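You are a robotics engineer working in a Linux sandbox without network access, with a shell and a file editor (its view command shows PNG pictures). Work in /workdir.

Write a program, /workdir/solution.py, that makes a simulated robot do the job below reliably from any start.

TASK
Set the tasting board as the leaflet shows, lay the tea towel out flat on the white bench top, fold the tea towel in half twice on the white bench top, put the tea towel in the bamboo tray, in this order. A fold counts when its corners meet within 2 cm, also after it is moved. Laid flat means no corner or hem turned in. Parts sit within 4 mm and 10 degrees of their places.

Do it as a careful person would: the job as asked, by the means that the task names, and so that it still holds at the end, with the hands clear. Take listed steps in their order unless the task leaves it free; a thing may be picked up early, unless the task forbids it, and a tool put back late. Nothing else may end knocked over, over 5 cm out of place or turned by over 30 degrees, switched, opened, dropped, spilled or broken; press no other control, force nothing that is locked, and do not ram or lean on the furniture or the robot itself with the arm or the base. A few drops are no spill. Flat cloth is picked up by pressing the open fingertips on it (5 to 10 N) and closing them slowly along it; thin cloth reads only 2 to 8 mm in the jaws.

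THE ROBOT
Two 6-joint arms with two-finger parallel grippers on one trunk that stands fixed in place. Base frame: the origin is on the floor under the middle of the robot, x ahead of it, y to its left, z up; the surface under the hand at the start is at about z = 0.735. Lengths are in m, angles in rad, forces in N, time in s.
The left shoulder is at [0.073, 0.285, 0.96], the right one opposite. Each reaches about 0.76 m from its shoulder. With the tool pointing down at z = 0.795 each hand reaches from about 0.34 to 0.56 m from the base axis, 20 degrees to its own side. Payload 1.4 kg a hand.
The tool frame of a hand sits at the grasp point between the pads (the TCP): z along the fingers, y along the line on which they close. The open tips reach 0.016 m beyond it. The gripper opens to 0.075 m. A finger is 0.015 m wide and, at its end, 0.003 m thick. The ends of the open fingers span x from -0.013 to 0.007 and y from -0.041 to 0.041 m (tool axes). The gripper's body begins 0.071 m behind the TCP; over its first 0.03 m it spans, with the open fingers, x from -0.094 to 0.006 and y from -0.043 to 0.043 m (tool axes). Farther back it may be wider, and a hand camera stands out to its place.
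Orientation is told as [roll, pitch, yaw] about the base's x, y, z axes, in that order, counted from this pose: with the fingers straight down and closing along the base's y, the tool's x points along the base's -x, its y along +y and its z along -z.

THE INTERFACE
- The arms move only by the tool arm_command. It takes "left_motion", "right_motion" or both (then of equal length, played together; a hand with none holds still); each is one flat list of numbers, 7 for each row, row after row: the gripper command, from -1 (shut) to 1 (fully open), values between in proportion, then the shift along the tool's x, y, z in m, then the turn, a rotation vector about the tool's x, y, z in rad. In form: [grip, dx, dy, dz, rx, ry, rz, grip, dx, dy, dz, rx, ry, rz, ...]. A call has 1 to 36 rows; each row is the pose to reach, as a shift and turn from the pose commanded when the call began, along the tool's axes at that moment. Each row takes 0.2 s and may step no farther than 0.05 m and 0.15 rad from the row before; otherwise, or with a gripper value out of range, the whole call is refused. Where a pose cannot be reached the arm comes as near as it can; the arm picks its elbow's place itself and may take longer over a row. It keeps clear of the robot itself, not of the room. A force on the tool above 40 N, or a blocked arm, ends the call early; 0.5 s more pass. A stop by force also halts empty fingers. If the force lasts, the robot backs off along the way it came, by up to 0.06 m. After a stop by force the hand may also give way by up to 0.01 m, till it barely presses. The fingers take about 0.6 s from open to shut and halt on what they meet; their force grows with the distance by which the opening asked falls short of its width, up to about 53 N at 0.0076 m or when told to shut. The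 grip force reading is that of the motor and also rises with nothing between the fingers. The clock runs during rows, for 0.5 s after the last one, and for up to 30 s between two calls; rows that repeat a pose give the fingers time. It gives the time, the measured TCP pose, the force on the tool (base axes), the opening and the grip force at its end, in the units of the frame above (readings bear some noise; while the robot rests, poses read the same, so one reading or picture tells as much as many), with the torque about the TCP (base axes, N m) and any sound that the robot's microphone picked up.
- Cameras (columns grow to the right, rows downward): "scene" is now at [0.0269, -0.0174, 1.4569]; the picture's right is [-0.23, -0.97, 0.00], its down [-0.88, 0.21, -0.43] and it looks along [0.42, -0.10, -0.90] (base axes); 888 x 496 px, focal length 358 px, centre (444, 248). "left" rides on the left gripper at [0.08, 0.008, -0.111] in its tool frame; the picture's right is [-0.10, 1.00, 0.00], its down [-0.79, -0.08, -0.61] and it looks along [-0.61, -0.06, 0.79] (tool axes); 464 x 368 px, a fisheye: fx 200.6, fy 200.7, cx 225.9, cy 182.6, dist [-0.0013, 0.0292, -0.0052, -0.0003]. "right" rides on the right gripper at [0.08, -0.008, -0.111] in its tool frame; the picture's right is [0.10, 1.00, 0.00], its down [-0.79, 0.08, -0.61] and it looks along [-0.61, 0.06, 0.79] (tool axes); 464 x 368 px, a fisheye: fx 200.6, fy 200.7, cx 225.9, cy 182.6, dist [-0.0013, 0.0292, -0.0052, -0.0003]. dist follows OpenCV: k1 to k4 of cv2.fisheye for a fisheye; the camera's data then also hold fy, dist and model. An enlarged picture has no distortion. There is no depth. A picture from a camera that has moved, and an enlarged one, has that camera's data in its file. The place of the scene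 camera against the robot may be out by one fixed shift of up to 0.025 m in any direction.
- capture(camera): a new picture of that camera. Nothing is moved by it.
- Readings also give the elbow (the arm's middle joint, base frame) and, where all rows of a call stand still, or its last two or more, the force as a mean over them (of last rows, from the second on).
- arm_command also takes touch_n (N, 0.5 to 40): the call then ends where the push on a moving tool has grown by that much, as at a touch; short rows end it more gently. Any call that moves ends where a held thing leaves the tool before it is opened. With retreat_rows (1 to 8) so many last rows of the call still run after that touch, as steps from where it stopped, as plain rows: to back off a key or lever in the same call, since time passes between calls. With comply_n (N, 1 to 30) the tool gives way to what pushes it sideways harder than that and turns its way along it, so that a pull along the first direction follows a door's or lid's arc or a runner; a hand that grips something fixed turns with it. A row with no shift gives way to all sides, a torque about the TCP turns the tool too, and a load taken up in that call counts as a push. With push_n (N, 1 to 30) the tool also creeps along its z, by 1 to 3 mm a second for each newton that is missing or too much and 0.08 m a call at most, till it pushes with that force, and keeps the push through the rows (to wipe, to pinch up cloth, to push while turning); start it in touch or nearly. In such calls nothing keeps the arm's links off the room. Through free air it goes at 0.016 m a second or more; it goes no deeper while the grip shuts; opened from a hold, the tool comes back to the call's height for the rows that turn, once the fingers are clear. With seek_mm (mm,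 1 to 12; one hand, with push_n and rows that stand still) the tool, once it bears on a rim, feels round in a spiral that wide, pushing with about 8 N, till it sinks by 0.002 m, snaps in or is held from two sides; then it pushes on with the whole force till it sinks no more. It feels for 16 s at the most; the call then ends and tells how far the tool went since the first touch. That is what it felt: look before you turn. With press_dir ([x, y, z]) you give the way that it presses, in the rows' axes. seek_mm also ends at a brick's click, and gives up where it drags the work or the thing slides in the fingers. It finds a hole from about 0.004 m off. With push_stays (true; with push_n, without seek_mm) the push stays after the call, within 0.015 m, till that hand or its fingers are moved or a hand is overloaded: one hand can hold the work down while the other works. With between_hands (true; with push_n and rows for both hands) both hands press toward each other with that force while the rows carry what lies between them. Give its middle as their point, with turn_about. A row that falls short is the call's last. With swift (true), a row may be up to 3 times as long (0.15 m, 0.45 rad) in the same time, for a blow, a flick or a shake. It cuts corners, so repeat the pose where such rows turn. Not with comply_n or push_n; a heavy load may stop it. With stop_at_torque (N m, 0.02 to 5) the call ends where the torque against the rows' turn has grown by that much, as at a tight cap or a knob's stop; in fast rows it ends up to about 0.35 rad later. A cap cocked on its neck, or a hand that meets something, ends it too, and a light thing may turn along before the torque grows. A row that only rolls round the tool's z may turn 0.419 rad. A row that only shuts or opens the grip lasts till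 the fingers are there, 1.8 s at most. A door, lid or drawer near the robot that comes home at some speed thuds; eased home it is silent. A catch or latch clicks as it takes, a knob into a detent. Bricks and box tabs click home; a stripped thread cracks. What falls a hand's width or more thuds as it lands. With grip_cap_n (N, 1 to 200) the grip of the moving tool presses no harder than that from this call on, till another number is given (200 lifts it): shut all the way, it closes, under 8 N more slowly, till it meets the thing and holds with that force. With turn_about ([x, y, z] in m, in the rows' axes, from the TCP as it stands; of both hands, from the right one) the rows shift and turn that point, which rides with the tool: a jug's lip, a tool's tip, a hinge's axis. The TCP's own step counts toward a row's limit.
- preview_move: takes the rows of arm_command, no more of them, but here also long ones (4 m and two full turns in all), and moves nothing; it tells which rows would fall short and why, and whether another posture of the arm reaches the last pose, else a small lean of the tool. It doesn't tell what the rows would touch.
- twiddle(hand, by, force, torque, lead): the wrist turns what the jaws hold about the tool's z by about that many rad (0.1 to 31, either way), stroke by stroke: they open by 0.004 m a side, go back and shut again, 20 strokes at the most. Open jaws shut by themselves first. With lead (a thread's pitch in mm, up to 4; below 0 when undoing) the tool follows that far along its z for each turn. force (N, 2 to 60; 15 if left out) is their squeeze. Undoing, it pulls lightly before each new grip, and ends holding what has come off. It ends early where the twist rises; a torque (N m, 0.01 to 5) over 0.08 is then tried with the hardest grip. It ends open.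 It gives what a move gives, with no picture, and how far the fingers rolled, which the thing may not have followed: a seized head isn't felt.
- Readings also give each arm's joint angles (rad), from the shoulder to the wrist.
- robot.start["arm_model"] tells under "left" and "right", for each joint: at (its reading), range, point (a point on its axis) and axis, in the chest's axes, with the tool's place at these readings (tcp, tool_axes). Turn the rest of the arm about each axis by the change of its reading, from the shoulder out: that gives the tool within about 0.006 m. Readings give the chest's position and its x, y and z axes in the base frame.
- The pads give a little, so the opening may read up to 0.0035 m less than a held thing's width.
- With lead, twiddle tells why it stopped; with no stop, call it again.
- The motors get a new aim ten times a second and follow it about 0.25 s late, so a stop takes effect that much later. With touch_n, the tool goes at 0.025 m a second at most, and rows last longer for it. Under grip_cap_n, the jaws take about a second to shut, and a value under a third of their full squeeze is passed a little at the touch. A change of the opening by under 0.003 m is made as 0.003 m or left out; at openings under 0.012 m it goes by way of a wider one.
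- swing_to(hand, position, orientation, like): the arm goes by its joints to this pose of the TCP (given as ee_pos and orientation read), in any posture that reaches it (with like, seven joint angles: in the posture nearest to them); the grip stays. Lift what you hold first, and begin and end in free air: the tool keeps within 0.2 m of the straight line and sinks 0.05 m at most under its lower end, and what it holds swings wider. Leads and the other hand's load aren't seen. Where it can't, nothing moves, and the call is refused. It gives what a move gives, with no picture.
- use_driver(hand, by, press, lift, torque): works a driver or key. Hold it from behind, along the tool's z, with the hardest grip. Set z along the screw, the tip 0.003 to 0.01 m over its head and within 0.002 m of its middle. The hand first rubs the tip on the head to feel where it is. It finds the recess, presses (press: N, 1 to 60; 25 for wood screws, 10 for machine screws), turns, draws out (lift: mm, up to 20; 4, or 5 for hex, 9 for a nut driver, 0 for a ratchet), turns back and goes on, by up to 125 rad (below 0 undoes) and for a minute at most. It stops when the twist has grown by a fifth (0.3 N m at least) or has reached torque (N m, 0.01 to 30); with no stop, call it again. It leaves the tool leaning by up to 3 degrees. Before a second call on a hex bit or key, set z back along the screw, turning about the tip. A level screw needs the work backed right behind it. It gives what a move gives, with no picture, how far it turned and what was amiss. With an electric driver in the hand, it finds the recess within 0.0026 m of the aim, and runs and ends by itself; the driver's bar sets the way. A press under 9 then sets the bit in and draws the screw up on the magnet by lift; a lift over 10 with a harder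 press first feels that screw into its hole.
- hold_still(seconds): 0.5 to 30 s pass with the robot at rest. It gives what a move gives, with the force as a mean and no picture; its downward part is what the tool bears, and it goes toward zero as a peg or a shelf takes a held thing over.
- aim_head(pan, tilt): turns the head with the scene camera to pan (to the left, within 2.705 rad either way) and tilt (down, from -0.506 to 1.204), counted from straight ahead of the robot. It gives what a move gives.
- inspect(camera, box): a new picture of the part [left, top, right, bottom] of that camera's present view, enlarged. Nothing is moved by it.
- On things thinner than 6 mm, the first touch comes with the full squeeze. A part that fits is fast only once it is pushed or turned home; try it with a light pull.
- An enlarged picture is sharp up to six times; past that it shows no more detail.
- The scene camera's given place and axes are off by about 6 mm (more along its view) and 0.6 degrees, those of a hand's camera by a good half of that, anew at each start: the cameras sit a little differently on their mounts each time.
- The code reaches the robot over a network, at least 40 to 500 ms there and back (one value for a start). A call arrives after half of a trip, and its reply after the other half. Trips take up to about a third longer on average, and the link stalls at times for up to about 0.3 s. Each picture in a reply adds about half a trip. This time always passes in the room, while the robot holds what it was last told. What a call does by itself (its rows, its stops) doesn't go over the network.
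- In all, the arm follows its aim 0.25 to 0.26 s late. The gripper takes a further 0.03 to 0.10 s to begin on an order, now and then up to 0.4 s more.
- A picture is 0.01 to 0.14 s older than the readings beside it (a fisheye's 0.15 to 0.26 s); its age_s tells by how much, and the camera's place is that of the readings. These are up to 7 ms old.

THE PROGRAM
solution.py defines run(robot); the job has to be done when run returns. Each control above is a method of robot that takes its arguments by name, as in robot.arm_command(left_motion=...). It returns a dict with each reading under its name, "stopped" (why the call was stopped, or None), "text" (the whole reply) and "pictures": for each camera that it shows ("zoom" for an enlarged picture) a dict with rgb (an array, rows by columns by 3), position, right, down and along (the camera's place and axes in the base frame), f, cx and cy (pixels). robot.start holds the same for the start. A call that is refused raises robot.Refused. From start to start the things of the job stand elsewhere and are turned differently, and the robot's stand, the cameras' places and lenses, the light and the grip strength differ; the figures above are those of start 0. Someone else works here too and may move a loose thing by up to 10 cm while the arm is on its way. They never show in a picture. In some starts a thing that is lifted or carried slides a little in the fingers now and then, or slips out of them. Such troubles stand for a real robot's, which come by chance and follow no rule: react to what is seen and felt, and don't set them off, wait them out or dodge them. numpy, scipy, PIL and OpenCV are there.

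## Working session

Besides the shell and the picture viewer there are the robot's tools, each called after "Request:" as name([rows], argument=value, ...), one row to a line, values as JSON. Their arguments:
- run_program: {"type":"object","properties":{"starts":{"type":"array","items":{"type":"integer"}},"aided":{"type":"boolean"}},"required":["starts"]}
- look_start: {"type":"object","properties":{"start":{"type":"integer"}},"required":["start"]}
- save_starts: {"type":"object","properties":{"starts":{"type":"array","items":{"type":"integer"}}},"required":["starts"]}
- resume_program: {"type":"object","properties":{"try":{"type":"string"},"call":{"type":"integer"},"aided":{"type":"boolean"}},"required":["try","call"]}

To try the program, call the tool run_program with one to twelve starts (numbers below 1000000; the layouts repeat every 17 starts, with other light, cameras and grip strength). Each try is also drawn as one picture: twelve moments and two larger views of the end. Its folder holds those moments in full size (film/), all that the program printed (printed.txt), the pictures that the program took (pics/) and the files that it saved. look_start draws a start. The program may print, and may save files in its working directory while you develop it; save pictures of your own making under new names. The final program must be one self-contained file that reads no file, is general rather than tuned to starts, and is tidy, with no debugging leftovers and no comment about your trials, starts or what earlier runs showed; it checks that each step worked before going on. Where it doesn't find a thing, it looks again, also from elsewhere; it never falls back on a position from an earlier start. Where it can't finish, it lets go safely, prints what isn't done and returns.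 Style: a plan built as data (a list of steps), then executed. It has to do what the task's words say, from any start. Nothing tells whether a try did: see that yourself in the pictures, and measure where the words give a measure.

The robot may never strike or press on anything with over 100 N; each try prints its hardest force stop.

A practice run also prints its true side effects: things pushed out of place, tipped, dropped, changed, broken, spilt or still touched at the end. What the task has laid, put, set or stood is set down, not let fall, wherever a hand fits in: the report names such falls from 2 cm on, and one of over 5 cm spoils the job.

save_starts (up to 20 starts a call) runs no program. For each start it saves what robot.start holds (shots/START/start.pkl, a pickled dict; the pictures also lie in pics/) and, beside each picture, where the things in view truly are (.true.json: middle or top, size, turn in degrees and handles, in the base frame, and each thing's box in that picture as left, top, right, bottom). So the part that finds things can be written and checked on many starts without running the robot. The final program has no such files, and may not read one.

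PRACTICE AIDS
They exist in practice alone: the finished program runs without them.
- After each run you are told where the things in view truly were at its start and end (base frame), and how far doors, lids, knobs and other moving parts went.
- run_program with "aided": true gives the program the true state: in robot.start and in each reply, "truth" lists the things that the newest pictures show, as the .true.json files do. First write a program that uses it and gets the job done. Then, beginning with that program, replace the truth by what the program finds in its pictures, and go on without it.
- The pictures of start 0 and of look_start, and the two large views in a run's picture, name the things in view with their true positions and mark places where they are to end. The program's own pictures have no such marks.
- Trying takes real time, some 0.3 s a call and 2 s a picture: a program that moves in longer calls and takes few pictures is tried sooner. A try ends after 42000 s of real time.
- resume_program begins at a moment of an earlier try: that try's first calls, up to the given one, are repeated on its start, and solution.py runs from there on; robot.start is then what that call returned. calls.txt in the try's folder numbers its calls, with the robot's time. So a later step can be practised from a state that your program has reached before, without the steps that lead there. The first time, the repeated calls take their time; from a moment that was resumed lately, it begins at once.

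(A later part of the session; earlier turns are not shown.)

Request:
run_program(starts=[262,263,264,265,266,267,268,269,270,271,272,273], aided=true)

```text
start 262: the program ran to its end; ended at 4309 s after 2649 calls; force stops 3, the hardest at 51 N; side effects: none; picture: runs/072_start262/film.png
truly, at the start (base frame, m): tasting board middle [0.464, -0.47, 0.743], turned -76.0 degrees; clay teapot middle [0.354, -0.272, 0.759], turned -110.0 degrees; teapot lid middle [0.306, -0.45, 0.748], turned 131.0 degrees; tasting cup middle [0.225, -0.311, 0.752], turned 73.0 degrees; tasting cup middle [0.226, -0.413, 0.752], turned -117.0 degrees; tasting cup middle [0.227, -0.514, 0.752], turned -15.0 degrees; tea towel middle [0.388, -0.131, 0.75], its own corners [[0.363, -0.009, 0.736], [0.356, -0.121, 0.736], [0.439, -0.196, 0.736], [0.44, -0.088, 0.736]], 33% lying open; white bench top top [0.52, -0.06, 0.735], turned -90.0 degrees; bamboo tray top [0.36, 0.275, 0.739], turned -90.0 degrees; bamboo tray middle [0.36, 0.275, 0.746], turned -90.0 degrees
truly, at the end (base frame, m): tasting board middle [0.464, -0.47, 0.743], turned -76.0 degrees; clay teapot middle [0.5, -0.462, 0.769], turned -75.0 degrees; teapot lid middle [0.501, -0.461, 0.799], turned -164.0 degrees; tasting cup middle [0.442, -0.545, 0.762], turned -3.0 degrees; tasting cup middle [0.41, -0.416, 0.762], turned -173.0 degrees; tasting cup middle [0.425, -0.48, 0.762], turned -80.0 degrees; tea towel middle [0.461, -0.037, 0.74], its own corners [[0.386, -0.219, 0.744], [0.469, -0.078, 0.738], [0.504, 0.082, 0.739], [0.323, 0.027, 0.751]], 73% lying open; white bench top top [0.52, -0.06, 0.735], turned -90.0 degrees; bamboo tray top [0.36, 0.275, 0.739], turned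 -90.0 degrees
pull_sq  0.99 [2, 4, 1, 5, 8] n499 t1101
fold_on  0.51 [4 6] n549 t1285
fold_ag  0.27 [14 16 19] n720 t1854
check the towel in the tray: the corners of the towel in the tray don't meet
check_t FAILED 0.28 [26 29 38] n811 t2116
pull_sq  0.98 [2, 5, 1, 6, 8] n1004 t2690
fold_on  0.51 [5 6] n1045 t2797
fold_ag  0.26 [10 11 13] n1208 t3389
check_t  0.26 [7 8 9] n1308 t3711
time up in lay the towel out flat 27
real 8597 clock 4306.8 calls 2574

start 263: the program ran to its end; ended at 4543 s after 2584 calls; force stops 1, the hardest at 41 N; side effects: none; picture: runs/072_start263/film.png
truly, at the start (base frame, m): tasting board middle [0.62, 0.11, 0.743], turned -58.0 degrees; clay teapot middle [0.519, -0.022, 0.759], turned 124.0 degrees; teapot lid middle [0.42, 0.125, 0.748], turned -44.0 degrees; tasting cup middle [0.316, 0.131, 0.752], turned -54.0 degrees; tasting cup middle [0.521, -0.156, 0.752], turned -31.0 degrees; tasting cup middle [0.638, -0.141, 0.752], turned 149.0 degrees; tea towel middle [0.447, 0.288, 0.749], its own corners [[0.36, 0.384, 0.736], [0.408, 0.284, 0.736], [0.549, 0.249, 0.736], [0.493, 0.379, 0.736]], 32% lying open; white bench top top [0.445, 0.361, 0.735], turned -45.0 degrees; bamboo tray top [0.095, 0.484, 0.739], turned -45.0 degrees; bamboo tray middle [0.095, 0.484, 0.746], turned -45.0 degrees
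truly, at the end (base frame, m): tasting board middle [0.619, 0.11, 0.743], turned -57.0 degrees; clay teapot middle [0.651, 0.128, 0.769], turned -59.0 degrees; teapot lid middle [0.65, 0.129, 0.799], turned -35.0 degrees; tasting cup middle [0.55, 0.145, 0.762], turned -42.0 degrees; tasting cup middle [0.621, 0.034, 0.762], turned 13.0 degrees; tasting cup middle [0.586, 0.089, 0.762], turned -157.0 degrees; tea towel middle [0.395, 0.241, 0.739], its own corners [[0.486, 0.077, 0.736], [0.266, 0.168, 0.745], [0.291, 0.413, 0.74], [0.557, 0.341, 0.753]], 89% lying open; white bench top top [0.445, 0.361, 0.735], turned -45.0 degrees; bamboo tray middle [0.095, 0.484, 0.746], turned -45.0 degrees
pull_sq  0.98 [1, 6, 3, 3, 12] n866 t2006
fold_on  0.5 [14 29] n906 t2130
fold the towel in half again: the towel had to be moved within reach
fold the towel in half again: the towel had to be moved within reach
fold the towel in half again: the towel had to be moved within reach
fold_ag FAILED 0.48 [ 8 18] n1045 t2511
pull_sq  0.96 [1, 5, 4, 2, 19] n1203 t3052
fold_on  0.48 [ 7 31] n1247 t3217
fold the towel in half again: the towel had to be moved within reach
fold the towel in half again: the towel had to be moved within reach
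fold the towel in half again: the towel had to be moved within reach
fold_ag FAILED 0.46 [ 8 35] n1390 t3655
time up in lay the towel out flat 28
real 8471 clock 4540.9 calls 2497

start 264: the program ran to its end; ended at 3844 s after 3047 calls; force stops 0; side effects: none; picture: runs/072_start264/film.png
truly, at the start (base frame, m): tasting board middle [0.511, -0.416, 0.743], turned -90.0 degrees; clay teapot middle [0.342, -0.342, 0.759], turned 160.0 degrees; teapot lid middle [0.354, -0.444, 0.748], turned -91.0 degrees; tasting cup middle [0.337, -0.575, 0.752], turned -89.0 degrees; tasting cup middle [0.309, -0.197, 0.752], turned 34.0 degrees; tasting cup middle [0.272, -0.455, 0.752], turned -127.0 degrees; tea towel middle [0.492, -0.01, 0.75], its own corners [[0.468, 0.111, 0.736], [0.445, 0.009, 0.736], [0.549, -0.079, 0.736], [0.535, 0.061, 0.736]], 31% lying open; white bench top top [0.57, -0.06, 0.735], turned -90.0 degrees; bamboo tray top [0.41, 0.275, 0.739], turned -90.0 degrees; bamboo tray middle [0.41, 0.275, 0.746], turned -90.0 degrees
truly, at the end (base frame, m): tasting board middle [0.511, -0.416, 0.743], turned -90.0 degrees; clay teapot middle [0.548, -0.418, 0.769], turned -91.0 degrees; teapot lid middle [0.547, -0.416, 0.799], turned -162.0 degrees; tasting cup middle [0.469, -0.483, 0.765], turned 7.0 degrees; tasting cup middle [0.47, -0.349, 0.762], turned 34.0 degrees; tasting cup middle [0.471, -0.417, 0.762], turned 153.0 degrees; tea towel middle [0.418, 0.277, 0.744], its own corners [[0.36, 0.205, 0.743], [0.354, 0.211, 0.742], [0.341, 0.215, 0.749], [0.358, 0.204, 0.741]], 27% lying open; white bench top top [0.57, -0.06, 0.735], turned -90.0 degrees; bamboo tray top [0.41, 0.275, 0.739], turned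 -90.0 degrees
put the cup 3 in its place: the cup doesn't go into its place
put the cup 3 in its place: the cup doesn't go into its place
put the cup 3 in its place: the cup doesn't go into its place
put the cup 3 in its place: the cup doesn't sit right
pull_sq  0.97 [6, 5, 1, 4, 13] n1021 t1442
fold_on  0.5 [5 8] n1070 t1576
fold_ag  0.26 [11 15 16] n1233 t2032
check_t  0.25 [15 16 17] n1314 t2224
pull_sq  0.97 [6, 5, 3, 10, 16] n1755 t3323
fold_on  0.51 [11 13] n1801 t3447
fold_ag  0.27 [11 15 21] n1978 t3980
check_t  0.27 [ 7 12 14] n2059 t4236
pull_sq  0.99 [3, 8, 3, 1, 1] n2689 t6384
fold_on  0.51 [3 9] n2737 t6501
fold_ag  0.26 [ 9 12 12] n2893 t7061
check_t  0.27 [15 22 22] n2978 t7309
real 7310 clock 3843.4 calls 2980

start 265: the program ran to its end; ended at 2585 s after 1983 calls; force stops 0; side effects: tasting towel is still touched; picture: runs/072_start265/film.png
truly, at the start (base frame, m): tasting board middle [0.477, -0.236, 0.743], turned -99.0 degrees; clay teapot middle [0.327, -0.193, 0.759], turned -92.0 degrees; teapot lid middle [0.239, -0.316, 0.748], turned 21.0 degrees; tasting cup middle [0.242, -0.056, 0.752], turned 104.0 degrees; tasting cup middle [0.327, -0.492, 0.752], turned -169.0 degrees; tasting cup middle [0.228, -0.466, 0.752], turned 19.0 degrees; tea towel middle [0.439, 0.057, 0.751], its own corners [[0.431, 0.173, 0.736], [0.421, 0.066, 0.736], [0.491, -0.022, 0.736], [0.488, 0.104, 0.736]], 30% lying open; white bench top top [0.52, 0.04, 0.735], turned -90.0 degrees; bamboo tray top [0.36, 0.375, 0.739], turned -90.0 degrees; dosing cup middle [0.37, -0.8, 0.754], turned -90.0 degrees; dosing cup middle [0.44, -0.81, 0.754], turned -90.0 degrees; dosing cup middle [0.51, -0.81, 0.754], turned -90.0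 degrees; dosing cup middle [0.365, -0.87, 0.754], turned -90.0 degrees; bamboo tray middle [0.36, 0.375, 0.746], turned -90.0 degrees; dosing cup middle [0.58, -0.81, 0.754], turned -90.0 degrees
truly, at the end (base frame, m): tasting board middle [0.477, -0.236, 0.743], turned -99.0 degrees; clay teapot middle [0.512, -0.245, 0.769], turned -100.0 degrees; teapot lid middle [0.513, -0.244, 0.799], turned 22.0 degrees; tasting cup middle [0.449, -0.163, 0.762], turned 74.0 degrees; tasting cup middle [0.438, -0.23, 0.762], turned -30.0 degrees; tasting cup middle [0.427, -0.296, 0.762], turned 20.0 degrees; tea towel middle [0.067, 0.528, 0.896], its own corners [[0.067, 0.462, 0.839], [0.043, 0.48, 0.829], [0.034, 0.475, 0.843], [0.088, 0.462, 0.845]], 9% lying open; white bench top top [0.52, 0.04, 0.735], turned -90.0 degrees; bamboo tray top [0.36, 0.375, 0.739], turned -90.0 degrees; bamboo tray middle [0.36, 0.375, 0.746], turned -90.0 degrees; dosing cup middle [0.37, -0.8, 0.754], turned -90.0 degrees
pull_sq  0.96 [4, 1, 1, 1, 8] n715 t1798
fold_on  0.51 [3 5] n761 t1941
fold_ag  0.27 [24 26 30] n916 t2427
check the towel in the tray: the tea towel isn't in view
check the towel in the tray: the tea towel isn't in view
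check the towel in the tray: the tea towel isn't in view
check_t FAILED 0.09 [36 52 57] n1003 t2763
real 5434 clock 2585.2 calls 1963

start 266: the program ran to its end; ended at 4120 s after 2950 calls; force stops 1, the hardest at 51 N; side effects: none; picture: runs/072_start266/film.png
truly, at the start (base frame, m): tasting board middle [0.561, -0.282, 0.743], turned 75.0 degrees; clay teapot middle [0.396, -0.295, 0.759], turned -88.0 degrees; teapot lid middle [0.477, -0.469, 0.748], turned -117.0 degrees; tasting cup middle [0.311, -0.306, 0.752], turned 6.0 degrees; tasting cup middle [0.36, -0.142, 0.752], turned 50.0 degrees; tasting cup middle [0.314, -0.404, 0.752], turned 152.0 degrees; tea towel middle [0.496, 0.007, 0.751], its own corners [[0.495, 0.127, 0.736], [0.472, 0.019, 0.736], [0.547, -0.096, 0.736], [0.538, 0.072, 0.736]], 30% lying open; white bench top top [0.62, -0.01, 0.735], turned -90.0 degrees; bamboo tray top [0.46, 0.325, 0.739], turned -90.0 degrees; bamboo tray middle [0.46, 0.325, 0.746], turned -90.0 degrees
truly, at the end (base frame, m): tasting board middle [0.561, -0.282, 0.743], turned 75.0 degrees; clay teapot middle [0.527, -0.272, 0.769], turned 75.0 degrees; teapot lid middle [0.528, -0.274, 0.799], turned -144.0 degrees; tasting cup middle [0.619, -0.229, 0.762], turned 90.0 degrees; tasting cup middle [0.6, -0.292, 0.762], turned 44.0 degrees; tasting cup middle [0.583, -0.358, 0.762], turned -174.0 degrees; tea towel middle [0.472, -0.009, 0.741], its own corners [[0.537, 0.055, 0.742], [0.53, 0.056, 0.736], [0.528, 0.079, 0.736], [0.539, 0.052, 0.743]], 27% lying open; white bench top top [0.62, -0.01, 0.735], turned -90.0 degrees; bamboo tray top [0.46, 0.325, 0.739], turned -90.0 degrees
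pull_sq  0.97 [1, 1, 6, 7, 10] n865 t2053
fold_on  0.5 [6 9] n912 t2153
fold_ag  0.28 [39 56 59] n1074 t2587
iron the top corner: the corners of the folded towel don't meet
pull_sq  0.95 [3, 7, 1, 1, 3] n1584 t3857
fold_on  0.44 [ 7 66] n1627 t3983
fold_ag  0.25 [11 13 14] n1753 t4397
check the towel in the tray: the corners of the towel in the tray don't meet
check_t FAILED 0.27 [10 15 17] n1832 t4680
pull_sq  0.98 [7, 9, 1, 1, 9] n2609 t7213
fold_on  0.5 [ 3 12] n2663 t7344
fold_ag  0.28 [17 24 27] n2826 t7871
turn the towel to the tray: the corners of the folded towel don't meet
real 8022 clock 4118.8 calls 2868

start 267: the program ran to its end; ended at 3596 s after 2273 calls; force stops 0; side effects: none; picture: runs/072_start267/film.png
truly, at the start (base frame, m): tasting board middle [0.466, -0.393, 0.743], turned -95.0 degrees; clay teapot middle [0.318, -0.397, 0.759], turned -105.0 degrees; teapot lid middle [0.228, -0.42, 0.748], turned -41.0 degrees; tasting cup middle [0.294, -0.249, 0.752], turned -87.0 degrees; tasting cup middle [0.256, -0.523, 0.752], turned -70.0 degrees; tasting cup middle [0.333, -0.171, 0.752], turned -93.0 degrees; tea towel middle [0.457, -0.053, 0.75], its own corners [[0.47, 0.049, 0.736], [0.441, -0.038, 0.736], [0.502, -0.148, 0.736], [0.488, 0.008, 0.74]], 28% lying open; white bench top top [0.52, -0.06, 0.735], turned -90.0 degrees; bamboo tray top [0.36, 0.275, 0.739], turned -90.0 degrees; bamboo tray middle [0.36, 0.275, 0.746], turned -90.0 degrees; dosing cup middle [0.37, -0.9, 0.754], turned -90.0 degrees; dosing cup middle [0.44, -0.91, 0.754], turned -90.0 degrees; dosing cup middle [0.365, -0.97, 0.754], turned -90.0 degrees
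truly, at the end (base frame, m): tasting board middle [0.466, -0.393, 0.743], turned -95.0 degrees; clay teapot middle [0.502, -0.396, 0.769], turned -95.0 degrees; teapot lid middle [0.502, -0.396, 0.799], turned -46.0 degrees; tasting cup middle [0.433, -0.323, 0.762], turned -91.0 degrees; tasting cup middle [0.428, -0.39, 0.762], turned -145.0 degrees; tasting cup middle [0.421, -0.456, 0.762], turned -158.0 degrees; tea towel middle [0.371, 0.27, 0.744], its own corners [[0.442, 0.213, 0.74], [0.454, 0.218, 0.746], [0.454, 0.213, 0.744], [0.441, 0.212, 0.741]], 26% lying open; white bench top top [0.52, -0.06, 0.735], turned -90.0 degrees; bamboo tray top [0.36, 0.275, 0.739], turned -90.0 degrees
put the teapot in its place: the hand's camera doesn't show the teapot clearly
pull_sq  0.98 [6, 1, 1, 11, 3] n944 t2438
fold_on  0.5 [ 1 10] n985 t2583
fold_ag  0.27 [25 27 31] n1147 t3090
check_t  0.27 [18 23 24] n1232 t3370
pull_sq  0.93 [6, 1, 1, 7, 9] n1927 t5600
fold_on  0.51 [10 16] n1975 t5749
fold_ag  0.26 [14 16 16] n2132 t6265
check the towel in the tray: the corners of the folded towel don't meet
check_t FAILED 0.26 [13 14 15] n2213 t6505
real 6504 clock 3593.9 calls 2213

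start 268: the program ran to its end; ended at 2500 s after 2273 calls; force stops 0; side effects: tasting towel on the floor; picture: runs/072_start268/film.png
truly, at the start (base frame, m): tasting board middle [0.572, -0.409, 0.743], turned -86.0 degrees; clay teapot middle [0.427, -0.34, 0.759], turned -73.0 degrees; teapot lid middle [0.442, -0.463, 0.748], turned -80.0 degrees; tasting cup middle [0.347, -0.443, 0.752], turned 82.0 degrees; tasting cup middle [0.413, -0.109, 0.752], turned 161.0 degrees; tasting cup middle [0.429, -0.556, 0.752], turned -171.0 degrees; tea towel middle [0.486, -0.088, 0.75], its own corners [[0.458, 0.033, 0.736], [0.443, -0.075, 0.736], [0.553, -0.178, 0.736], [0.517, -0.034, 0.736]], 31% lying open; white bench top top [0.62, -0.06, 0.735], turned -90.0 degrees; bamboo tray top [0.46, 0.275, 0.739], turned -90.0 degrees; bamboo tray middle [0.46, 0.275, 0.746], turned -90.0 degrees
truly, at the end (base frame, m): tasting board middle [0.572, -0.409, 0.743], turned -86.0 degrees; clay teapot middle [0.608, -0.409, 0.769], turned -91.0 degrees; teapot lid middle [0.61, -0.407, 0.799], turned -67.0 degrees; tasting cup middle [0.528, -0.345, 0.762], turned 144.0 degrees; tasting cup middle [0.536, -0.479, 0.762], turned -30.0 degrees; tasting cup middle [0.533, -0.412, 0.762], turned 97.0 degrees; tea towel middle [0.257, -0.364, 0.015], its own corners [[0.239, -0.509, 0.007], [0.194, -0.48, 0.001], [0.197, -0.273, 0.003], [0.336, -0.328, 0.001]], 33% lying open; white bench top top [0.62, -0.06, 0.735], turned -90.0 degrees; bamboo tray top [0.46, 0.275, 0.739], turned -90.0 degrees
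put the teapot in its place: the teapot doesn't go into its place
pull_sq  0.95 [1, 1, 1, 2, 18] n1212 t2549
fold_on  0.46 [ 10 104] n1256 t2699
press the crease flat: the corners of the folded towel don't meet
real 3541 clock 2499.6 calls 2237

start 269: the program ran to its end; ended at 1976 s after 1956 calls; force stops 0; side effects: tasting towel on the floor; picture: runs/072_start269/film.png
truly, at the start (base frame, m): tasting board middle [0.514, -0.411, 0.743], turned -87.0 degrees; clay teapot middle [0.366, -0.133, 0.759], turned 106.0 degrees; teapot lid middle [0.382, -0.469, 0.748], turned -164.0 degrees; tasting cup middle [0.366, -0.242, 0.752], turned -98.0 degrees; tasting cup middle [0.279, -0.293, 0.752], turned 46.0 degrees; tasting cup middle [0.383, -0.358, 0.752], turned 170.0 degrees; tea towel middle [0.512, -0.002, 0.751], its own corners [[0.503, 0.116, 0.736], [0.467, 0.011, 0.736], [0.57, -0.088, 0.736], [0.57, 0.045, 0.736]], 29% lying open; white bench top top [0.57, -0.01, 0.735], turned -90.0 degrees; bamboo tray top [0.41, 0.325, 0.739], turned -90.0 degrees; bamboo tray middle [0.41, 0.325, 0.746], turned -90.0 degrees
truly, at the end (base frame, m): tasting board middle [0.514, -0.411, 0.743], turned -87.0 degrees; clay teapot middle [0.551, -0.411, 0.769], turned -87.0 degrees; teapot lid middle [0.549, -0.409, 0.799], turned 99.0 degrees; tasting cup middle [0.474, -0.413, 0.762], turned 127.0 degrees; tasting cup middle [0.475, -0.479, 0.765], turned 41.0 degrees; tasting cup middle [0.472, -0.347, 0.762], turned 143.0 degrees; tea towel middle [0.134, 0.593, 0.011], its own corners [[0.239, 0.535, 0.003], [0.16, 0.575, 0.002], [-0.038, 0.625, 0.001], [0.151, 0.477, 0.002]], 35% lying open; white bench top top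 [0.57, -0.01, 0.735], turned -90.0 degrees; bamboo tray top [0.41, 0.325, 0.739], turned -90.0 degrees
put the cup 3 in its place: the hand's camera doesn't show the cup clearly
put the cup 3 in its place: the cup doesn't sit right
pull_sq  0.96 [2, 3, 6, 5, 3] n680 t1462
fold_on  0.5 [ 6 10] n726 t1584
fold_ag  0.28 [14 21 24] n887 t2044
check the towel in the tray: the tea towel isn't in view
check the towel in the tray: the tea towel isn't in view
check the towel in the tray: the tea towel isn't in view
check_t FAILED 0.35 [89 98] n974 t2261
real 2998 clock 1975.7 calls 1934

start 270: the program ran to its end; ended at 3923 s after 2700 calls; force stops 1, the hardest at 55 N; side effects: none; picture: runs/072_start270/film.png
truly, at the start (base frame, m): tasting board middle [0.502, -0.309, 0.743], turned -81.0 degrees; clay teapot middle [0.351, -0.274, 0.759], turned -94.0 degrees; teapot lid middle [0.484, -0.516, 0.748], turned 110.0 degrees; tasting cup middle [0.357, -0.09, 0.752], turned 56.0 degrees; tasting cup middle [0.262, -0.293, 0.752], turned -41.0 degrees; tasting cup middle [0.343, -0.388, 0.752], turned -80.0 degrees; tea towel middle [0.411, 0.036, 0.751], its own corners [[0.429, 0.148, 0.737], [0.376, 0.063, 0.736], [0.457, -0.059, 0.736], [0.489, 0.076, 0.742]], 25% lying open; white bench top top [0.57, -0.01, 0.735], turned -90.0 degrees; bamboo tray top [0.41, 0.325, 0.739], turned -90.0 degrees; bamboo tray middle [0.41, 0.325, 0.746], turned -90.0 degrees; leaflet middle [0.754, -0.287, 0.868], turned -89.0 degrees
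truly, at the end (base frame, m): tasting board middle [0.502, -0.309, 0.743], turned -81.0 degrees; clay teapot middle [0.537, -0.305, 0.769], turned -81.0 degrees; teapot lid middle [0.537, -0.302, 0.799], turned 130.0 degrees; tasting cup middle [0.471, -0.38, 0.762], turned -15.0 degrees; tasting cup middle [0.462, -0.313, 0.762], turned 169.0 degrees; tasting cup middle [0.452, -0.249, 0.762], turned -32.0 degrees; tea towel middle [0.421, 0.325, 0.743], its own corners [[0.491, 0.257, 0.749], [0.487, 0.253, 0.74], [0.482, 0.251, 0.742], [0.486, 0.257, 0.74]], 27% lying open; white bench top top [0.57, -0.01, 0.735], turned -90.0 degrees; bamboo tray top [0.41, 0.325, 0.739], turned -90.0 degrees
put the teapot in its place: the hand's camera doesn't show the teapot clearly
pull_sq  0.98 [5, 3, 7, 1, 8] n440 t970
fold_on  0.5 [ 6 14] n484 t1095
fold_ag  0.28 [17 27 30] n654 t1585
put the towel in the tray: the fingers didn't get round the folded towel
put the towel in the tray: the fingers didn't get round the folded towel
put the towel in the tray: the fingers didn't get round the folded towel
put the towel in the tray: the fingers didn't get round the folded towel
pull_sq  0.97 [2, 4, 1, 1, 4] n901 t2217
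fold_on  0.51 [3 4] n954 t2340
fold_ag  0.27 [15 18 28] n1117 t2841
put the towel in the tray: the fingers didn't get round the folded towel
check_t  0.27 [11 16 18] n1241 t3172
pull_sq  0.96 [6, 11, 4, 1, 7] n2353 t6988
fold_on  0.51 [7 8] n2392 t7102
fold_ag  0.27 [13 14 15] n2553 t7621
check_t  0.27 [10 11 13] n2634 t7927
real 7929 clock 3921.6 calls 2636

start 271: the program ran to its end; ended at 4047 s after 2593 calls; force stops 1, the hardest at 56 N; side effects: none; picture: runs/072_start271/film.png
truly, at the start (base frame, m): tasting board middle [0.452, -0.4, 0.743], turned -78.0 degrees; clay teapot middle [0.449, -0.223, 0.759], turned -156.0 degrees; teapot lid middle [0.289, -0.421, 0.748], turned 96.0 degrees; tasting cup middle [0.29, -0.345, 0.752], turned 76.0 degrees; tasting cup middle [0.331, -0.065, 0.752], turned 4.0 degrees; tasting cup middle [0.312, -0.242, 0.752], turned -174.0 degrees; tea towel middle [0.437, 0.017, 0.75], its own corners [[0.392, 0.132, 0.736], [0.387, 0.024, 0.736], [0.512, -0.058, 0.736], [0.51, 0.089, 0.736]], 34% lying open; white bench top top [0.57, -0.01, 0.735], turned -90.0 degrees; bamboo tray top [0.41, 0.325, 0.739], turned -90.0 degrees; bamboo tray middle [0.41, 0.325, 0.746], turned -90.0 degrees; leaflet middle [0.743, -0.266, 0.868], turned -103.0 degrees
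truly, at the end (base frame, m): tasting board middle [0.452, -0.4, 0.743], turned -78.0 degrees; clay teapot middle [0.489, -0.395, 0.769], turned -78.0 degrees; teapot lid middle [0.489, -0.394, 0.799], turned 108.0 degrees; tasting cup middle [0.399, -0.344, 0.762], turned 54.0 degrees; tasting cup middle [0.427, -0.473, 0.762], turned -68.0 degrees; tasting cup middle [0.413, -0.409, 0.762], turned 58.0 degrees; tea towel middle [0.452, 0.008, 0.739], its own corners [[0.4, -0.131, 0.736], [0.582, -0.126, 0.739], [0.582, 0.15, 0.742], [0.317, 0.113, 0.753]], 79% lying open; white bench top top [0.57, -0.01, 0.735], turned -90.0 degrees; bamboo tray top [0.41, 0.325, 0.739], turned -90.0 degrees
pull_sq  0.95 [1, 1, 9, 1, 14] n1253 t3978
fold_on  0.5 [ 7 11] n1292 t4115
fold_ag  0.26 [20 20 24] n1452 t4666
check_t  0.26 [15 16 20] n1531 t4934
time up in lay the towel out flat 18
real 8430 clock 4045.3 calls 2528

start 272: the program ran to its end; ended at 4149 s after 3148 calls; force stops 1, the hardest at 51 N; side effects: tasting towel on the floor; picture: runs/072_start272/film.png
truly, at the start (base frame, m): tasting board middle [0.426, -0.411, 0.743], turned -80.0 degrees; clay teapot middle [0.303, -0.228, 0.759], turned -94.0 degrees; teapot lid middle [0.256, -0.652, 0.748], turned 47.0 degrees; tasting cup middle [0.224, -0.519, 0.752], turned -142.0 degrees; tasting cup middle [0.268, -0.352, 0.752], turned -75.0 degrees; tasting cup middle [0.375, -0.607, 0.752], turned 158.0 degrees; tea towel middle [0.457, -0.099, 0.75], its own corners [[0.465, 0.023, 0.736], [0.414, -0.08, 0.736], [0.498, -0.199, 0.736], [0.527, -0.047, 0.736]], 32% lying open; white bench top top [0.52, -0.11, 0.735], turned -90.0 degrees; bamboo tray top [0.36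, 0.225, 0.739], turned -90.0 degrees; bamboo tray middle [0.36, 0.225, 0.746], turned -90.0 degrees; dosing cup middle [0.37, -0.95, 0.754], turned -90.0 degrees
truly, at the end (base frame, m): tasting board middle [0.426, -0.411, 0.743], turned -80.0 degrees; clay teapot middle [0.461, -0.405, 0.769], turned -79.0 degrees; teapot lid middle [0.46, -0.405, 0.799], turned 96.0 degrees; tasting cup middle [0.387, -0.417, 0.762], turned 136.0 degrees; tasting cup middle [0.374, -0.352, 0.762], turned -97.0 degrees; tasting cup middle [0.397, -0.482, 0.762], turned 167.0 degrees; tea towel middle [0.119, 0.57, 0.013], its own corners [[0.084, 0.585, 0.001], [0.228, 0.582, 0.002], [0.246, 0.538, 0.008], [0.122, 0.529, 0.007]], 30% lying open; white bench top top [0.52, -0.11, 0.735], turned -90.0 degrees; bamboo tray top [0.36, 0.225, 0.739], turned -90.0 degrees
put the cup 1 in its place: the cup doesn't sit right
pull_sq  0.95 [15, 1, 7, 1, 13] n1110 t2195
fold the towel in half: the towel doesn't lie flat
fold_on FAILED 0.95 [270 276] n1113 t2197
pull_sq  0.94 [14, 1, 5, 1, 5] n1518 t3036
fold_on  0.42 [ 3 36] n1559 t3178
press the crease flat: the corners of the folded towel don't meet
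pull_sq  0.99 [6, 6, 2, 15, 9] n2747 t6911
fold_on  0.51 [14 20] n2795 t7064
fold_ag  0.28 [31 46 52] n2961 t7629
check the towel in the tray: the tea towel isn't in view
check the towel in the tray: the tea towel isn't in view
check the towel in the tray: the tea towel isn't in view
check_t FAILED 0.3 [124 144 169] n3046 t7938
real 7938 clock 4148.5 calls 3046

start 273: the program ran to its end; ended at 4339 s after 2621 calls; force stops 0; side effects: none; picture: runs/072_start273/film.png
truly, at the start (base frame, m): tasting board middle [0.475, -0.365, 0.743], turned -85.0 degrees; clay teapot middle [0.29, -0.153, 0.759], turned 73.0 degrees; teapot lid middle [0.228, -0.459, 0.748], turned -110.0 degrees; tasting cup middle [0.267, -0.269, 0.752], turned -103.0 degrees; tasting cup middle [0.339, -0.586, 0.752], turned 37.0 degrees; tasting cup middle [0.316, -0.412, 0.752], turned 160.0 degrees; tea towel middle [0.433, -0.137, 0.75], its own corners [[0.47, -0.029, 0.736], [0.407, -0.106, 0.736], [0.47, -0.221, 0.736], [0.481, -0.086, 0.736]], 33% lying open; white bench top top [0.52, -0.11, 0.735], turned -90.0 degrees; bamboo tray top [0.36, 0.225, 0.739], turned -90.0 degrees; bamboo tray middle [0.36, 0.225, 0.746], turned -90.0 degrees; leaflet middle [0.714, -0.387, 0.868], turned -91.0 degrees
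truly, at the end (base frame, m): tasting board middle [0.475, -0.364, 0.743], turned -85.0 degrees; clay teapot middle [0.512, -0.363, 0.769], turned -84.0 degrees; teapot lid middle [0.512, -0.362, 0.799], turned -35.0 degrees; tasting cup middle [0.435, -0.367, 0.762], turned 111.0 degrees; tasting cup middle [0.441, -0.433, 0.762], turned 50.0 degrees; tasting cup middle [0.431, -0.302, 0.762], turned -166.0 degrees; tea towel middle [0.479, -0.014, 0.74], its own corners [[0.543, 0.057, 0.736], [0.535, 0.05, 0.737], [0.525, 0.072, 0.741], [0.545, 0.054, 0.737]], 27% lying open; white bench top top [0.52, -0.11, 0.735], turned -90.0 degrees; bamboo tray top [0.36, 0.225, 0.739], turned -90.0 degrees
pull_sq  0.95 [2, 2, 1, 1, 3] n797 t2296
fold_on  0.51 [6 8] n840 t2424
fold the towel in half again: the towel had to be moved within reach
fold the towel in half again: the towel had to be moved within reach
fold the towel in half again: the towel had to be moved within reach
fold_ag FAILED 0.51 [4 6] n966 t2858
pull_sq  0.97 [3, 4, 8, 8, 1] n1056 t3198
fold the towel in half: the fingers didn't get a good hold of the towel
fold the towel in half: the towel doesn't lie flat
fold_on FAILED 0.92 [249 279] n1089 t3280
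pull_sq  0.98 [1, 3, 7, 1, 9] n1408 t4231
fold_on  0.51 [4 9] n1456 t4383
fold the towel in half again: the towel had to be moved within reach
fold the towel in half again: the towel had to be moved within reach
fold the towel in half again: the towel had to be moved within reach
fold_ag FAILED 0.5 [2 7] n1668 t5069
pull_sq  0.96 [4, 1, 2, 10, 5] n2267 t7420
fold_on  0.5 [ 3 11] n2308 t7583
fold the towel in half again: the towel had to be moved within reach
fold the towel in half again: the towel had to be moved within reach
fold_ag  0.27 [18 20 24] n2515 t8381
time up in turn the towel to the tray 0
real 8529 clock 4337.3 calls 2550
```

```bash
cd /workdir; cat src/i_hands.py
```

```text
# ---------------------------------------------------------------- holding cloth

LAYER = 0.0018  # what a pinched layer reads in the jaws
BACK = 0.006  # how far a pinch goes back inward as it is set down
SLIP = 1.05  # how much farther the fingers turn than the towel that they press on
TAUT = 0.008  # how far a hand that walks out to a corner leads its fingers, so that it pushes no wrinkle in
LOWEST_VIEW = 0.055  # a camera nearer to the bench than this sees the towel too nearly edge-on
MOST_STRAY = 0.022  # a sighting that puts a hand farther than this from its usual offset is mistaken
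HOLDING_BALLS = hand_balls(0.02)
CLOTH_LEANS = (0.0, 0.12, 0.25, 0.38, 0.5, 0.62, 0.72, 0.8)
MORE_DIP = (0.0, -0.04, 0.03)  # for the first, second and third try at a pinch

# A place to pinch: the spot between the open fingertips, the way from the inner finger to the outer one, the opening,
# what a turn from the best way costs, how much farther inward the hand stands when it is shut, the angle by which the
# outer finger is the lower one, the opening at which the fingers stop pressing, and the range of layers for a good hold.
Nip = namedtuple("Nip", "spot way opening cost slide dip gathered bite", defaults=(0.0, 0.0, 0.0, 0.0, (0.35, np.inf)))
Pinch = namedtuple("Pinch", "ease nip tool")


def tips_at(point, R):
    """The tool's pose with the lowest edge of its fingertips at a point."""
    return Pose(np.asarray(point, float) - tips_of(Pose(np.zeros(3), R)), R)


def tips_of(pose):
    return pose([0.0065 * np.clip(-4 * pose.R[2, 0], -1, 1), 0, TIP])


def when_shut(nip, tool):
    return tool.shifted(at(-nip.slide * nip.way, 0))


def pinch_options(job, room, hand, nips):
    """The ways for a hand to pinch at one of these nips, the best first."""
    balls, options = hand_balls(nips[0].opening), []
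    for nip, half, lean in itertools.product(nips, (0, np.pi), CLOTH_LEANS):
        yaw, dip = wrap(bearing(nip.way) + np.pi / 2 + half), nip.dip + (nip.dip > 0) * MORE_DIP[job.misses[hand] % 3]
        tool = tips_at(at(nip.spot, BENCH_Z + 0.001), rot(at(dip * across(nip.way), 0)) @ tool_axes(yaw, lean))
        reach = min(job.rig.slack(hand, tool), job.rig.slack(hand, when_shut(nip, tool)) if nip.slide else np.inf)
        reach = min(reach, job.rig.slack(hand, tool.shifted(0.05 * UP)) + 0.15) / 0.6 if reach > 0 else 0.0
        clear = room.gap(tool, balls) / 0.012 if reach > 0 else 0.0
        if clear > 0.1:
            cost = 0.4 * lean ** 2 + nip.cost + 0.12 * abs(wrap(yaw - facing_out(hand, nip.spot)))
            cost += sum(0.3 for who, tried in job.failed
                        if who == hand and norm(tried.p - tool.p) < 0.015 and norm(rotvec(tried.R.T @ tool.R)) < 0.2)
            options.append(Pinch(min(reach, clear, 1.0) - cost, nip, tool))
    return sorted(options, key=lambda option: -option.ease)


def plan_pinches(job, nips, tray_open=False, spare=0.0):
    """The best pinches among these nips (by hand) that leave the arms room for each other; None if there are none."""
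    if not all(nips.values()):
        return None
    room, balls = Room(job.blocks(tray_open=tray_open)), hand_balls(0.05)
    options = [pinch_options(job, room, hand, each)[:24] for hand, each in nips.items()]
    best = (-np.inf, None)
    for choice in sorted(itertools.product(*options), key=lambda pinches: -sum(each.ease for each in pinches)):
        ease, pinches = sum(each.ease for each in choice), dict(zip(nips, choice))
        if ease <= best[0]:
            break
        gap = 1.0 if len(choice) == 1 else job.rig.gap({hand: each.tool for hand, each in pinches.items()}, balls) - spare
        if 0.004 < gap < 1 and choice[0].nip.slide:
            gap = min(gap, job.rig.gap({hand: when_shut(each.nip, each.tool) for hand, each in pinches.items()}, HOLDING_BALLS))
        if gap > 0.004:
            best = max(best, (ease - 30 * max(0.025 - gap, 0), pinches), key=lambda option: option[0])
    return best[1]


def ease_of(pinches):
    return min(each.ease for each in pinches.values()) if pinches else -9.0


def can_pinch(job, pinches):
    """Whether the robot would bring the hands to these pinches and let them press."""
    return job.rig.can_go({hand: job.way_to(hand, each.tool) + [each.tool.shifted(by * UP) for by in (0.04, 0.0, -0.02)]
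                           for hand, each in pinches.items()})


def checked_pinches(job, nips, **options):
    """The best pinches among these nips that the robot would make; None if there are none."""
    for _ in range(4):
        pinches = plan_pinches(job, nips, **options)
        if not pinches or can_pinch(job, pinches):
            return pinches
        alone = [hand for hand, each in pinches.items() if not can_pinch(job, {hand: each})]
        job.failed += [(hand, pinches[hand].tool) for hand in alone or pinches]
    return None


def easiest_pinch(job, nips, **options):
    """The best pinch among these nips for either hand, with the other one out of the way; None if there is none."""
    hands = sorted(SIDES, key=lambda hand: -ease_of(plan_pinches(job, {hand: nips}, **options)))
    for hand in hands:
        job.park([OTHER[hand]])
        pinches = checked_pinches(job, {hand: nips}, **options)
        if pinches:
            return pinches
    return None


def camera_height(tool):
    return tool([0.08, 0, -0.111])[2] - BENCH_Z


def lies_low(job, cloth):
    """Whether the towel is folded or nearly spread out, and not in a heap."""
    return bool(job.folds) or cloth.area > 0.7 * TOWEL_SIDE ** 2


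def sight_cloth(job, hand, cloth, spot, shift, tilt=0.0):
    """Sets a hand right by the towel's outline round a spot, as both cameras see it; a flat towel also tells its tilt."""
    if camera_height(job.rig.pose(hand)) < LOWEST_VIEW:
        return
    reach, tilt = (0.32, tilt) if lies_low(job, cloth) else (0.08, 0.0)
    view, edge, known = job.hand_view(hand), cloth.edge_near(spot, reach), upright(at(spot, cloth.chart.z))
    hidden = job.finger_mask(hand, view) + opened((view.light < 0.3) & ~is_cloth(view), 2)
    fit = fit_pose([view], lambda eye, _: [edge], known, [*shift, tilt, tilt, 0.015], [0.014, 0.009, 0.005, 0.003],
                   [hidden], near=0.002)
    dbg("cloth seen", hand, (fit.pose.p - known.p) * 1e3, np.degrees(rotvec(fit.pose.R)), fit.share)
    if fit.share > 0.45 and norm((job.stray(hand) + known.p - fit.pose.p)[:2]) < MOST_STRAY:
        job.rig.register(hand, [view], fit.pose, known)
        job.twists[hand] += [job.rig.twist[hand]] * (tilt > 0)
        job.rig.twist[hand] = np.median(job.twists[hand], 0)


def find_fingertip(view, clouds, expected):
    """How far a fingertip stands from where it is thought to be in a picture from above, and how well it shows.

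    The hand is given as clouds of points round its parts, that finger first."""
    tip = clouds[0][:4].mean(0)
    chart = Chart(tip, 0.05, 0.0005, tip[2])
    finger, hand = (chart.draw(view, view.covered(parts, 0)) > 0.5 for parts in (clouds[:1], clouds))
    near = norm(chart.points - tip) < 0.016
    inside, around = finger & near, ~hand & near
    if not inside.any() or around.sum() < 0.42 * near.sum():
        return np.zeros(3), 0.0
    brightest = min(np.percentile(chart.draw(view, view.light)[finger], 40) + 0.22, 0.6)
    dark = chart.draw(view, (view.teal < 0.78 * np.percentile(view.teal, 90)) & (view.light < brightest) & ~is_wood(view))
    score = cv2.filter2D(dark, -1, inside / inside.sum() - around / around.sum())
    stray = norm((chart.points - tip - expected)[..., :2]) / MOST_STRAY
    column, row = cv2.minMaxLoc(score - 0.3 * stray ** 2)[3]
    return at(chart.place([column, row]) - tip[:2], 0), score[row, column] * (stray[row, column] < 1)


def sight_tips(job, hand):
    """Sets a hand right by its nearer fingertip as the scene camera sees it; False if that doesn't show."""
    rig, tool = job.rig, job.rig.pose(hand)
    fingers = [tool(cloud) for cloud in finger_clouds(rig.width(hand) - 0.002)]  # the rim mirrors the towel
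    finger = min(fingers, key=lambda each: norm(each[0] - job.scene.pose.p))
    body = tool(list(itertools.product((-0.094, 0.006), (-0.043, 0.043), (-0.071, -0.1))))
    view = rig.zoom("scene", job.scene, finger[0] + 0.06 * np.concatenate([np.eye(3), -np.eye(3)]))
    shift, score = find_fingertip(view, [finger, body], -job.stray(hand))
    dbg("tip seen", hand, shift * 1e3, score, (job.stray(hand) + shift) * 1e3)
    if score > 0.7:
        rig.offset[hand] = rig.offset[hand] + shift
    return score > 0.7


def sight_close(job, hand, cloth, spot, height_slack):
    """Sets a hand right that is close over the towel."""
    if not (lies_low(job, cloth) and sight_tips(job, hand)):
        sight_cloth(job, hand, cloth, spot, [0.005, 0.005, height_slack])


def push_on(rig, ways, **options):
    """Moves hands through poses, going on where the robot stops because cloth has left the fingers."""
    for _ in range(4):
        try:
            return rig.move(ways, **options)
        except Stopped as stop:
            if "left the" not in str(stop):
                raise
        hand, way = next(iter(ways.items()))
        passed = np.argmin([norm(pose.p - rig.pose(hand).p) for pose in way])
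        ways = {hand: way[min(passed + 1, len(way) - 1):] for hand, way in ways.items()}
        options["pace"] = np.min(options.get("pace", 0.03))
    raise Trouble("the cloth keeps catching on the fingers")


def sweep(rig, shifts, opening, rows):
    """Opens or shuts fingers that press on the cloth while the hands shift along it."""
    starts, done = {hand: (rig.reading(hand), rig.lead(hand), rig.opening[hand]) for hand in shifts}, 0
    for _ in range(4):
        try:
            return rig.play(rig.spaced({
                hand: [(rig.ahead(hand, pose.shifted(share * at(shifts[hand], 0)), lead), width + share * (opening - width))
                       for share in np.arange(done + 1, rows + 1) / rows] for hand, (pose, lead, width) in starts.items()}))
        except Stopped as stop:
            if "left the" not in str(stop):
                raise
        share = min((rig.width(hand) - width) / (opening - width or 1.0) for hand, (_, _, width) in starts.items())
        done = int(np.clip(share * rows, done, rows - 1))
    raise Trouble("the cloth keeps catching on the fingers")


def come_over(job, cloth, pinches):
    """Brings hands over their pinches, and sets them right by the towel."""
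    rig = job.rig
    opening = max(each.nip.opening for each in pinches.values())
    for hand in pinches:
        rig.offset[hand] = rig.offset[hand] - job.stray(hand)
    job.come_to({hand: drawn_in(rig, hand, each.tool.shifted(max(0.035, 0.095 - camera_height(each.tool)) * UP), 0.05)
                 for hand, each in pinches.items()}, opening)
    for hand, each in pinches.items():
        if each.nip.opening < opening:
            rig.grip([hand], each.nip.opening)
        sight_cloth(job, hand, cloth, each.nip.spot, [0.007, 0.007, 0.003], 0.01)


def press_on(job, cloth, pinches, force, within, layers=1):
    """Sets the fingertips down on the towel by eye, within so much of their spots, and presses."""
    rig = job.rig
    come_over(job, cloth, pinches)
    push_on(rig, {hand: [each.tool.shifted(0.018 * UP)] for hand, each in pinches.items()}, pace=0.012)
    for hand, each in pinches.items():
        spot, tool, bias = each.nip.spot, each.tool.shifted(0.001 * (layers - 1) * UP), np.zeros(3)
        for more in (2, 1, 0):
            for _ in range(4):
                rig.settle(hand, tool.shifted(bias + (0.006 + 0.002 * layers) * UP))
                sight_close(job, hand, cloth, spot, 0.002)
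                dbg("hover", hand, (rig.pose(hand).p - tool.p - bias) * 1e3)
                if norm((rig.pose(hand).p - tool.p - bias)[:2]) < within:
                    break
            rig.settle(hand, rig.pose(hand).at_height(tool.p[2]), sink=True, press=force)
            sunk = tool.p[2] - rig.pose(hand).p[2]
            if rig.state[hand + "_contact_force"][2] > 4:
                rig.offset[hand] = rig.offset[hand] + sunk * UP
            sight_close(job, hand, cloth, spot, 0.0005)
            miss = at(rig.pose(hand).p - tool.p, 0)
            dbg("pressed", hand, sunk * 1e3, (rig.pose(hand).p - tool.p) * 1e3, rig.state[hand + "_contact_force"])
            if not more or abs(miss[:2] @ each.nip.way) < 1.2 * within and norm(miss) < 2 * within:
                break
            bias = bias - 0.5 * miss
            push_on(rig, {hand: [rig.pose(hand).shifted(0.008 * UP)]})
    dbg("TRUE", "pressed")


def pinch(job, cloth, pinches, force, within, layers=1):
    """Presses the open fingertips on the towel, shuts them along it and lifts them a little."""
    rig = job.rig
    job.failed += [(hand, each.tool) for hand, each in pinches.items()]
    press_on(job, cloth, pinches, force, within, layers)
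    slides = {hand: each.nip.slide * each.nip.way for hand, each in pinches.items()}
    job.outer = {hand: np.sign(each.tool.R[:2, 1] @ each.nip.way) for hand, each in pinches.items() if each.nip.slide}
    gathered = min(each.nip.gathered for each in pinches.values())
    sweep(rig, {hand: -slide for hand, slide in slides.items()}, gathered, 12)
    if gathered:
        dbg("TRUE", "gathered", [job.hand_view(h) and 0 for h in pinches])
        push_on(rig, {hand: [rig.pose(hand)] for hand in pinches}, opening=0.0)
    rig.grip(pinches, 0.0, rows=2, grip_cap_n=200)
    dbg("TRUE", "shut")
    for hand in pinches:
        job.misses[hand] = (job.misses[hand] + 1) * (rig.width(hand) < 0.35 * LAYER)
    if not all(each.nip.bite[0] < rig.width(hand) / LAYER < each.nip.bite[1] for hand, each in pinches.items()):
        if gathered:
            push_on(rig, {hand: [rig.pose(hand)] for hand in pinches}, press=0.6 * force)
        sweep(rig, {hand: 1.2 * slide for hand, slide in slides.items()}, max(each.nip.opening for each in pinches.values()), 8)
        dbg("TRUE", "undone")
        lift_off(job, pinches)
        raise Trouble("the fingers didn't get a good hold of the towel")
    job.turned_over = False
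    for hand in pinches:
        job.offsets[hand].append(rig.offset[hand])
    haul(job, {hand: [rig.pose(hand).shifted(0.015 * UP)] for hand in pinches}, pace=0.008)
    dbg("TRUE", "lifted")
    del job.failed[-len(pinches):]


def haul(job, ways, **options):
    """Moves hands that hold the towel, and checks that they still do."""
    push_on(job.rig, ways, **options)
    if min(job.rig.width(hand) for hand in ways) < 0.35 * LAYER:
        raise Trouble("the fingers don't hold the towel")


HOLDING_TRIALS = sorted((abs(tilt) + 2 * abs(turn), tilt, turn)
                        for tilt in np.arange(-4, 12) * 0.12 for turn in np.arange(-5, 6) * 0.25)


def holding_at(job, room, hand, point, R):
    """The strain and the pose of a hand with its fingertips at a point and axes as like R as the arm can have them."""
    now, out, best = job.rig.pose(hand), facing_out(hand, point), (np.inf, None)
    axis, rolled = -at(across(heading(out)), 0), wrap(tool_yaw(now) - facing_out(hand, now.p))
    rolled += wrap(tool_yaw(Pose(point, R)) - out - rolled)
    too_far = rolled - np.clip(rolled, -2.2, 2.2)  # the wrist can't roll on round the back
    for cost, tilt, turn in HOLDING_TRIALS:
        if cost >= best[0]:
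            break
        pose = tips_at(point, rot(axis * tilt) @ rot(UP * (turn - too_far)) @ R)
        cost += 3 * max(0.5 - job.rig.slack(hand, pose), 0)
        if cost < best[0]:
            low = (pose(HOLDING_BALLS[:, :3])[:, 2] - HOLDING_BALLS[:, 3])[HOLDING_BALLS[:, 2] < -0.04].min()
            cost += 150 * (max(0.012 - room.gap(pose, HOLDING_BALLS), 0) + max(BENCH_Z + 0.014 - low, 0))
            best = min(best, (cost, pose), key=lambda option: option[0])
    return best[0] + 2 * abs(too_far), best[1]


def along(job, points, axes):
    """Ways (by hand) for fingertips that go through points, with axes like these."""
    room = Room(job.blocks(tray_open=True))
    return {hand: [holding_at(job, room, hand, point, axes[hand])[1] for point in points[hand]] for hand in points}


def release(job, slides, opening):
    """Opens the fingers as they slide on, and lifts them clear."""
    rig = job.rig
    push_on(rig, {hand: [rig.pose(hand).shifted(at(slide, 0))] for hand, slide in slides.items()}, opening=opening, pace=0.008)
    rig.grip(slides, opening, rows=2)
    dbg("TRUE", "opened")
    lift_off(job, slides)


def lift_off(job, hands):
    rig, job.outer = job.rig, {}
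    up = {hand: job.over(hand, rig.pose(hand), rig.pose(hand).p[2] + 0.05, 0.02) for hand in hands}
    push_on(rig, {hand: [up[hand], aside] for hand, aside in job.parted(up).items()}, pace=0.015)


def free_stroke(job, hand, shift, opening):
    """As much of a level shift as a hand has room and reach for."""
    room, balls, pose = Room(job.blocks(tray_open=True)), hand_balls(opening), job.rig.pose(hand)
    return next((by for by in np.linspace(at(shift, 0), 0, 12)
                 if room.gap(pose.shifted(by), balls) > 0.004 and job.rig.slack(hand, pose.shifted(by)) > 0), np.zeros(3))


def smooth_out(job, hands, opening, onward):
    """Undoes the pinches: presses them on the bench and opens the fingers as they stroke outward and draw the towel on."""
    rig = job.rig
    outward = {hand: job.outer[hand] * unit(rig.pose(hand).R[:2, 1]) for hand in hands}
    down = {hand: rig.pose(hand).shifted(at(-BACK * way, BENCH_Z + 0.001 - tips_of(rig.pose(hand))[2]))
            for hand, way in outward.items()}
    rig.move({hand: [pose] for hand, pose in down.items()}, pace=0.007, then_press=5.0)
    dbg("TRUE", "down")
    sweep(rig, {hand: free_stroke(job, hand, (opening / 2 + BACK + 0.004) * way + onward, opening)
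                for hand, way in outward.items()}, opening, 8)
    dbg("TRUE", "opened")
    lift_off(job, outward)


def upper_side(pose):
    """The way from the lower finger of a tilted hand to the upper one."""
    return pose.R[:, 1] * np.clip(pose.R[2, 1] / 0.2, -1, 1)


def slip_out(job, hands, steps, opening):
    """Lifts the upper finger of tilted hands off the towel and draws the lower one out from under it, by these steps."""
    rig = job.rig
    push_on(rig, {hand: [rig.pose(hand).shifted(upper_side(rig.pose(hand)) * opening / 2)] for hand in hands},
            opening=opening, pace=0.004)
    rig.grip(hands, opening, rows=3)
    dbg("TRUE", "opened")
    poses = {hand: rig.pose(hand) for hand in hands}
    push_on(rig, along(job, {hand: tips_of(pose) + np.array(steps) for hand, pose in poses.items()},
                       {hand: pose.R for hand, pose in poses.items()}), pace=0.01)
    dbg("TRUE", "out")
    lift_off(job, hands)


def sliding_way(tool, middle, shift, turn):
    """The poses that shift a tool, then turn it about the towel's middle; both at once would tip it onto one finger."""
    shares = ((0.5, 0.0), (1.0, 0.0), (1.0, 0.25), (1.0, 0.5), (1.0, 0.75), (1.0, 1.0))
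    return [upright(at(middle + moved * shift, 0), turned * SLIP * turn) @ tool.shifted(at(-middle, 0)) for moved, turned in shares]


def slide_towel(job, cloth, layers, turn, goal):
    """Presses the open fingertips on the towel's middle, slides that to a goal and turns it; or by half, if need be."""
    rig, room, balls, box = job.rig, Room(job.blocks(tray_open=True)), hand_balls(FULL_OPENING), cloth.box()
    middle, long = cloth.core(0.03), np.argmax(sides_of(box))
    nips = [Nip(middle, heading(bearing(box[long - 3] - box[long]) + angle), FULL_OPENING, 0.3 * abs(angle))
            for angle in np.arange(-1, 3) * np.pi / 4]
    options = []
    for hand in SIDES:
        for each, share in itertools.product(pinch_options(job, room, hand, nips), (1.0, 0.5)):
            way = sliding_way(each.tool, middle, share * (goal - cloth.middle), share * turn)
            ease = min(min(rig.slack(hand, pose) / 0.6, room.gap(pose, balls) / 0.012) for pose in way)
            options.append((min(ease, 1.0) + each.ease + 3 * share if ease > 0 else -np.inf, hand, each, way, share * turn))
    ease, hand, each, way, turn = max(options, key=lambda option: option[0], default=[-np.inf] * 5)
    if ease == -np.inf:
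        raise Trouble("the towel's middle is out of reach")
    dbg("slide", hand, ease, turn, middle, way[-1].p, tool_yaw(each.tool))
    press_on(job, cloth, {hand: each}, 7.0, 0.012, layers)
    for poses, force in ((way[:2], 6.0), (way[2:], 12.0)):
        push_on(rig, {hand: [pose.at_height(rig.pose(hand).p[2]) for pose in poses]}, pace=0.01, turn=0.08, press=force)
        dbg("TRUE", "slid", rig.state[hand + "_contact_force"], rig.state[hand + "_moment"])
    lift_off(job, [hand])
    job.folds, job.turned_over = [heading(bearing(way) + turn) for way in job.folds], False


def walk_fingers(job, hand, level, tip, way, stances):
    """Takes a hand that presses on the towel through stances on the way out to a corner's tip.

    A stance is the hand's dip from its level axes, which it takes first, and how far the two fingers are from the tip."""
    rig = job.rig
    for (_, *before), (dip, *after) in zip(stances, stances[1:]):
        for inner, outer in (before, after):
            middle = at(tip - ((inner + outer) / 2 - TAUT) * way, tips_of(rig.pose(hand))[2])
            push_on(rig, {hand: [tips_at(middle, rot(at(dip * across(way), 0)) @ level)]},
                    opening=inner - outer, pace=0.004, turn=0.05, press=9.0)
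        dbg("TRUE", "stance", inner, outer, 1e3 * ((tip - tips_of(rig.pose(hand))[:2]) @ way - (inner + outer) / 2))
```

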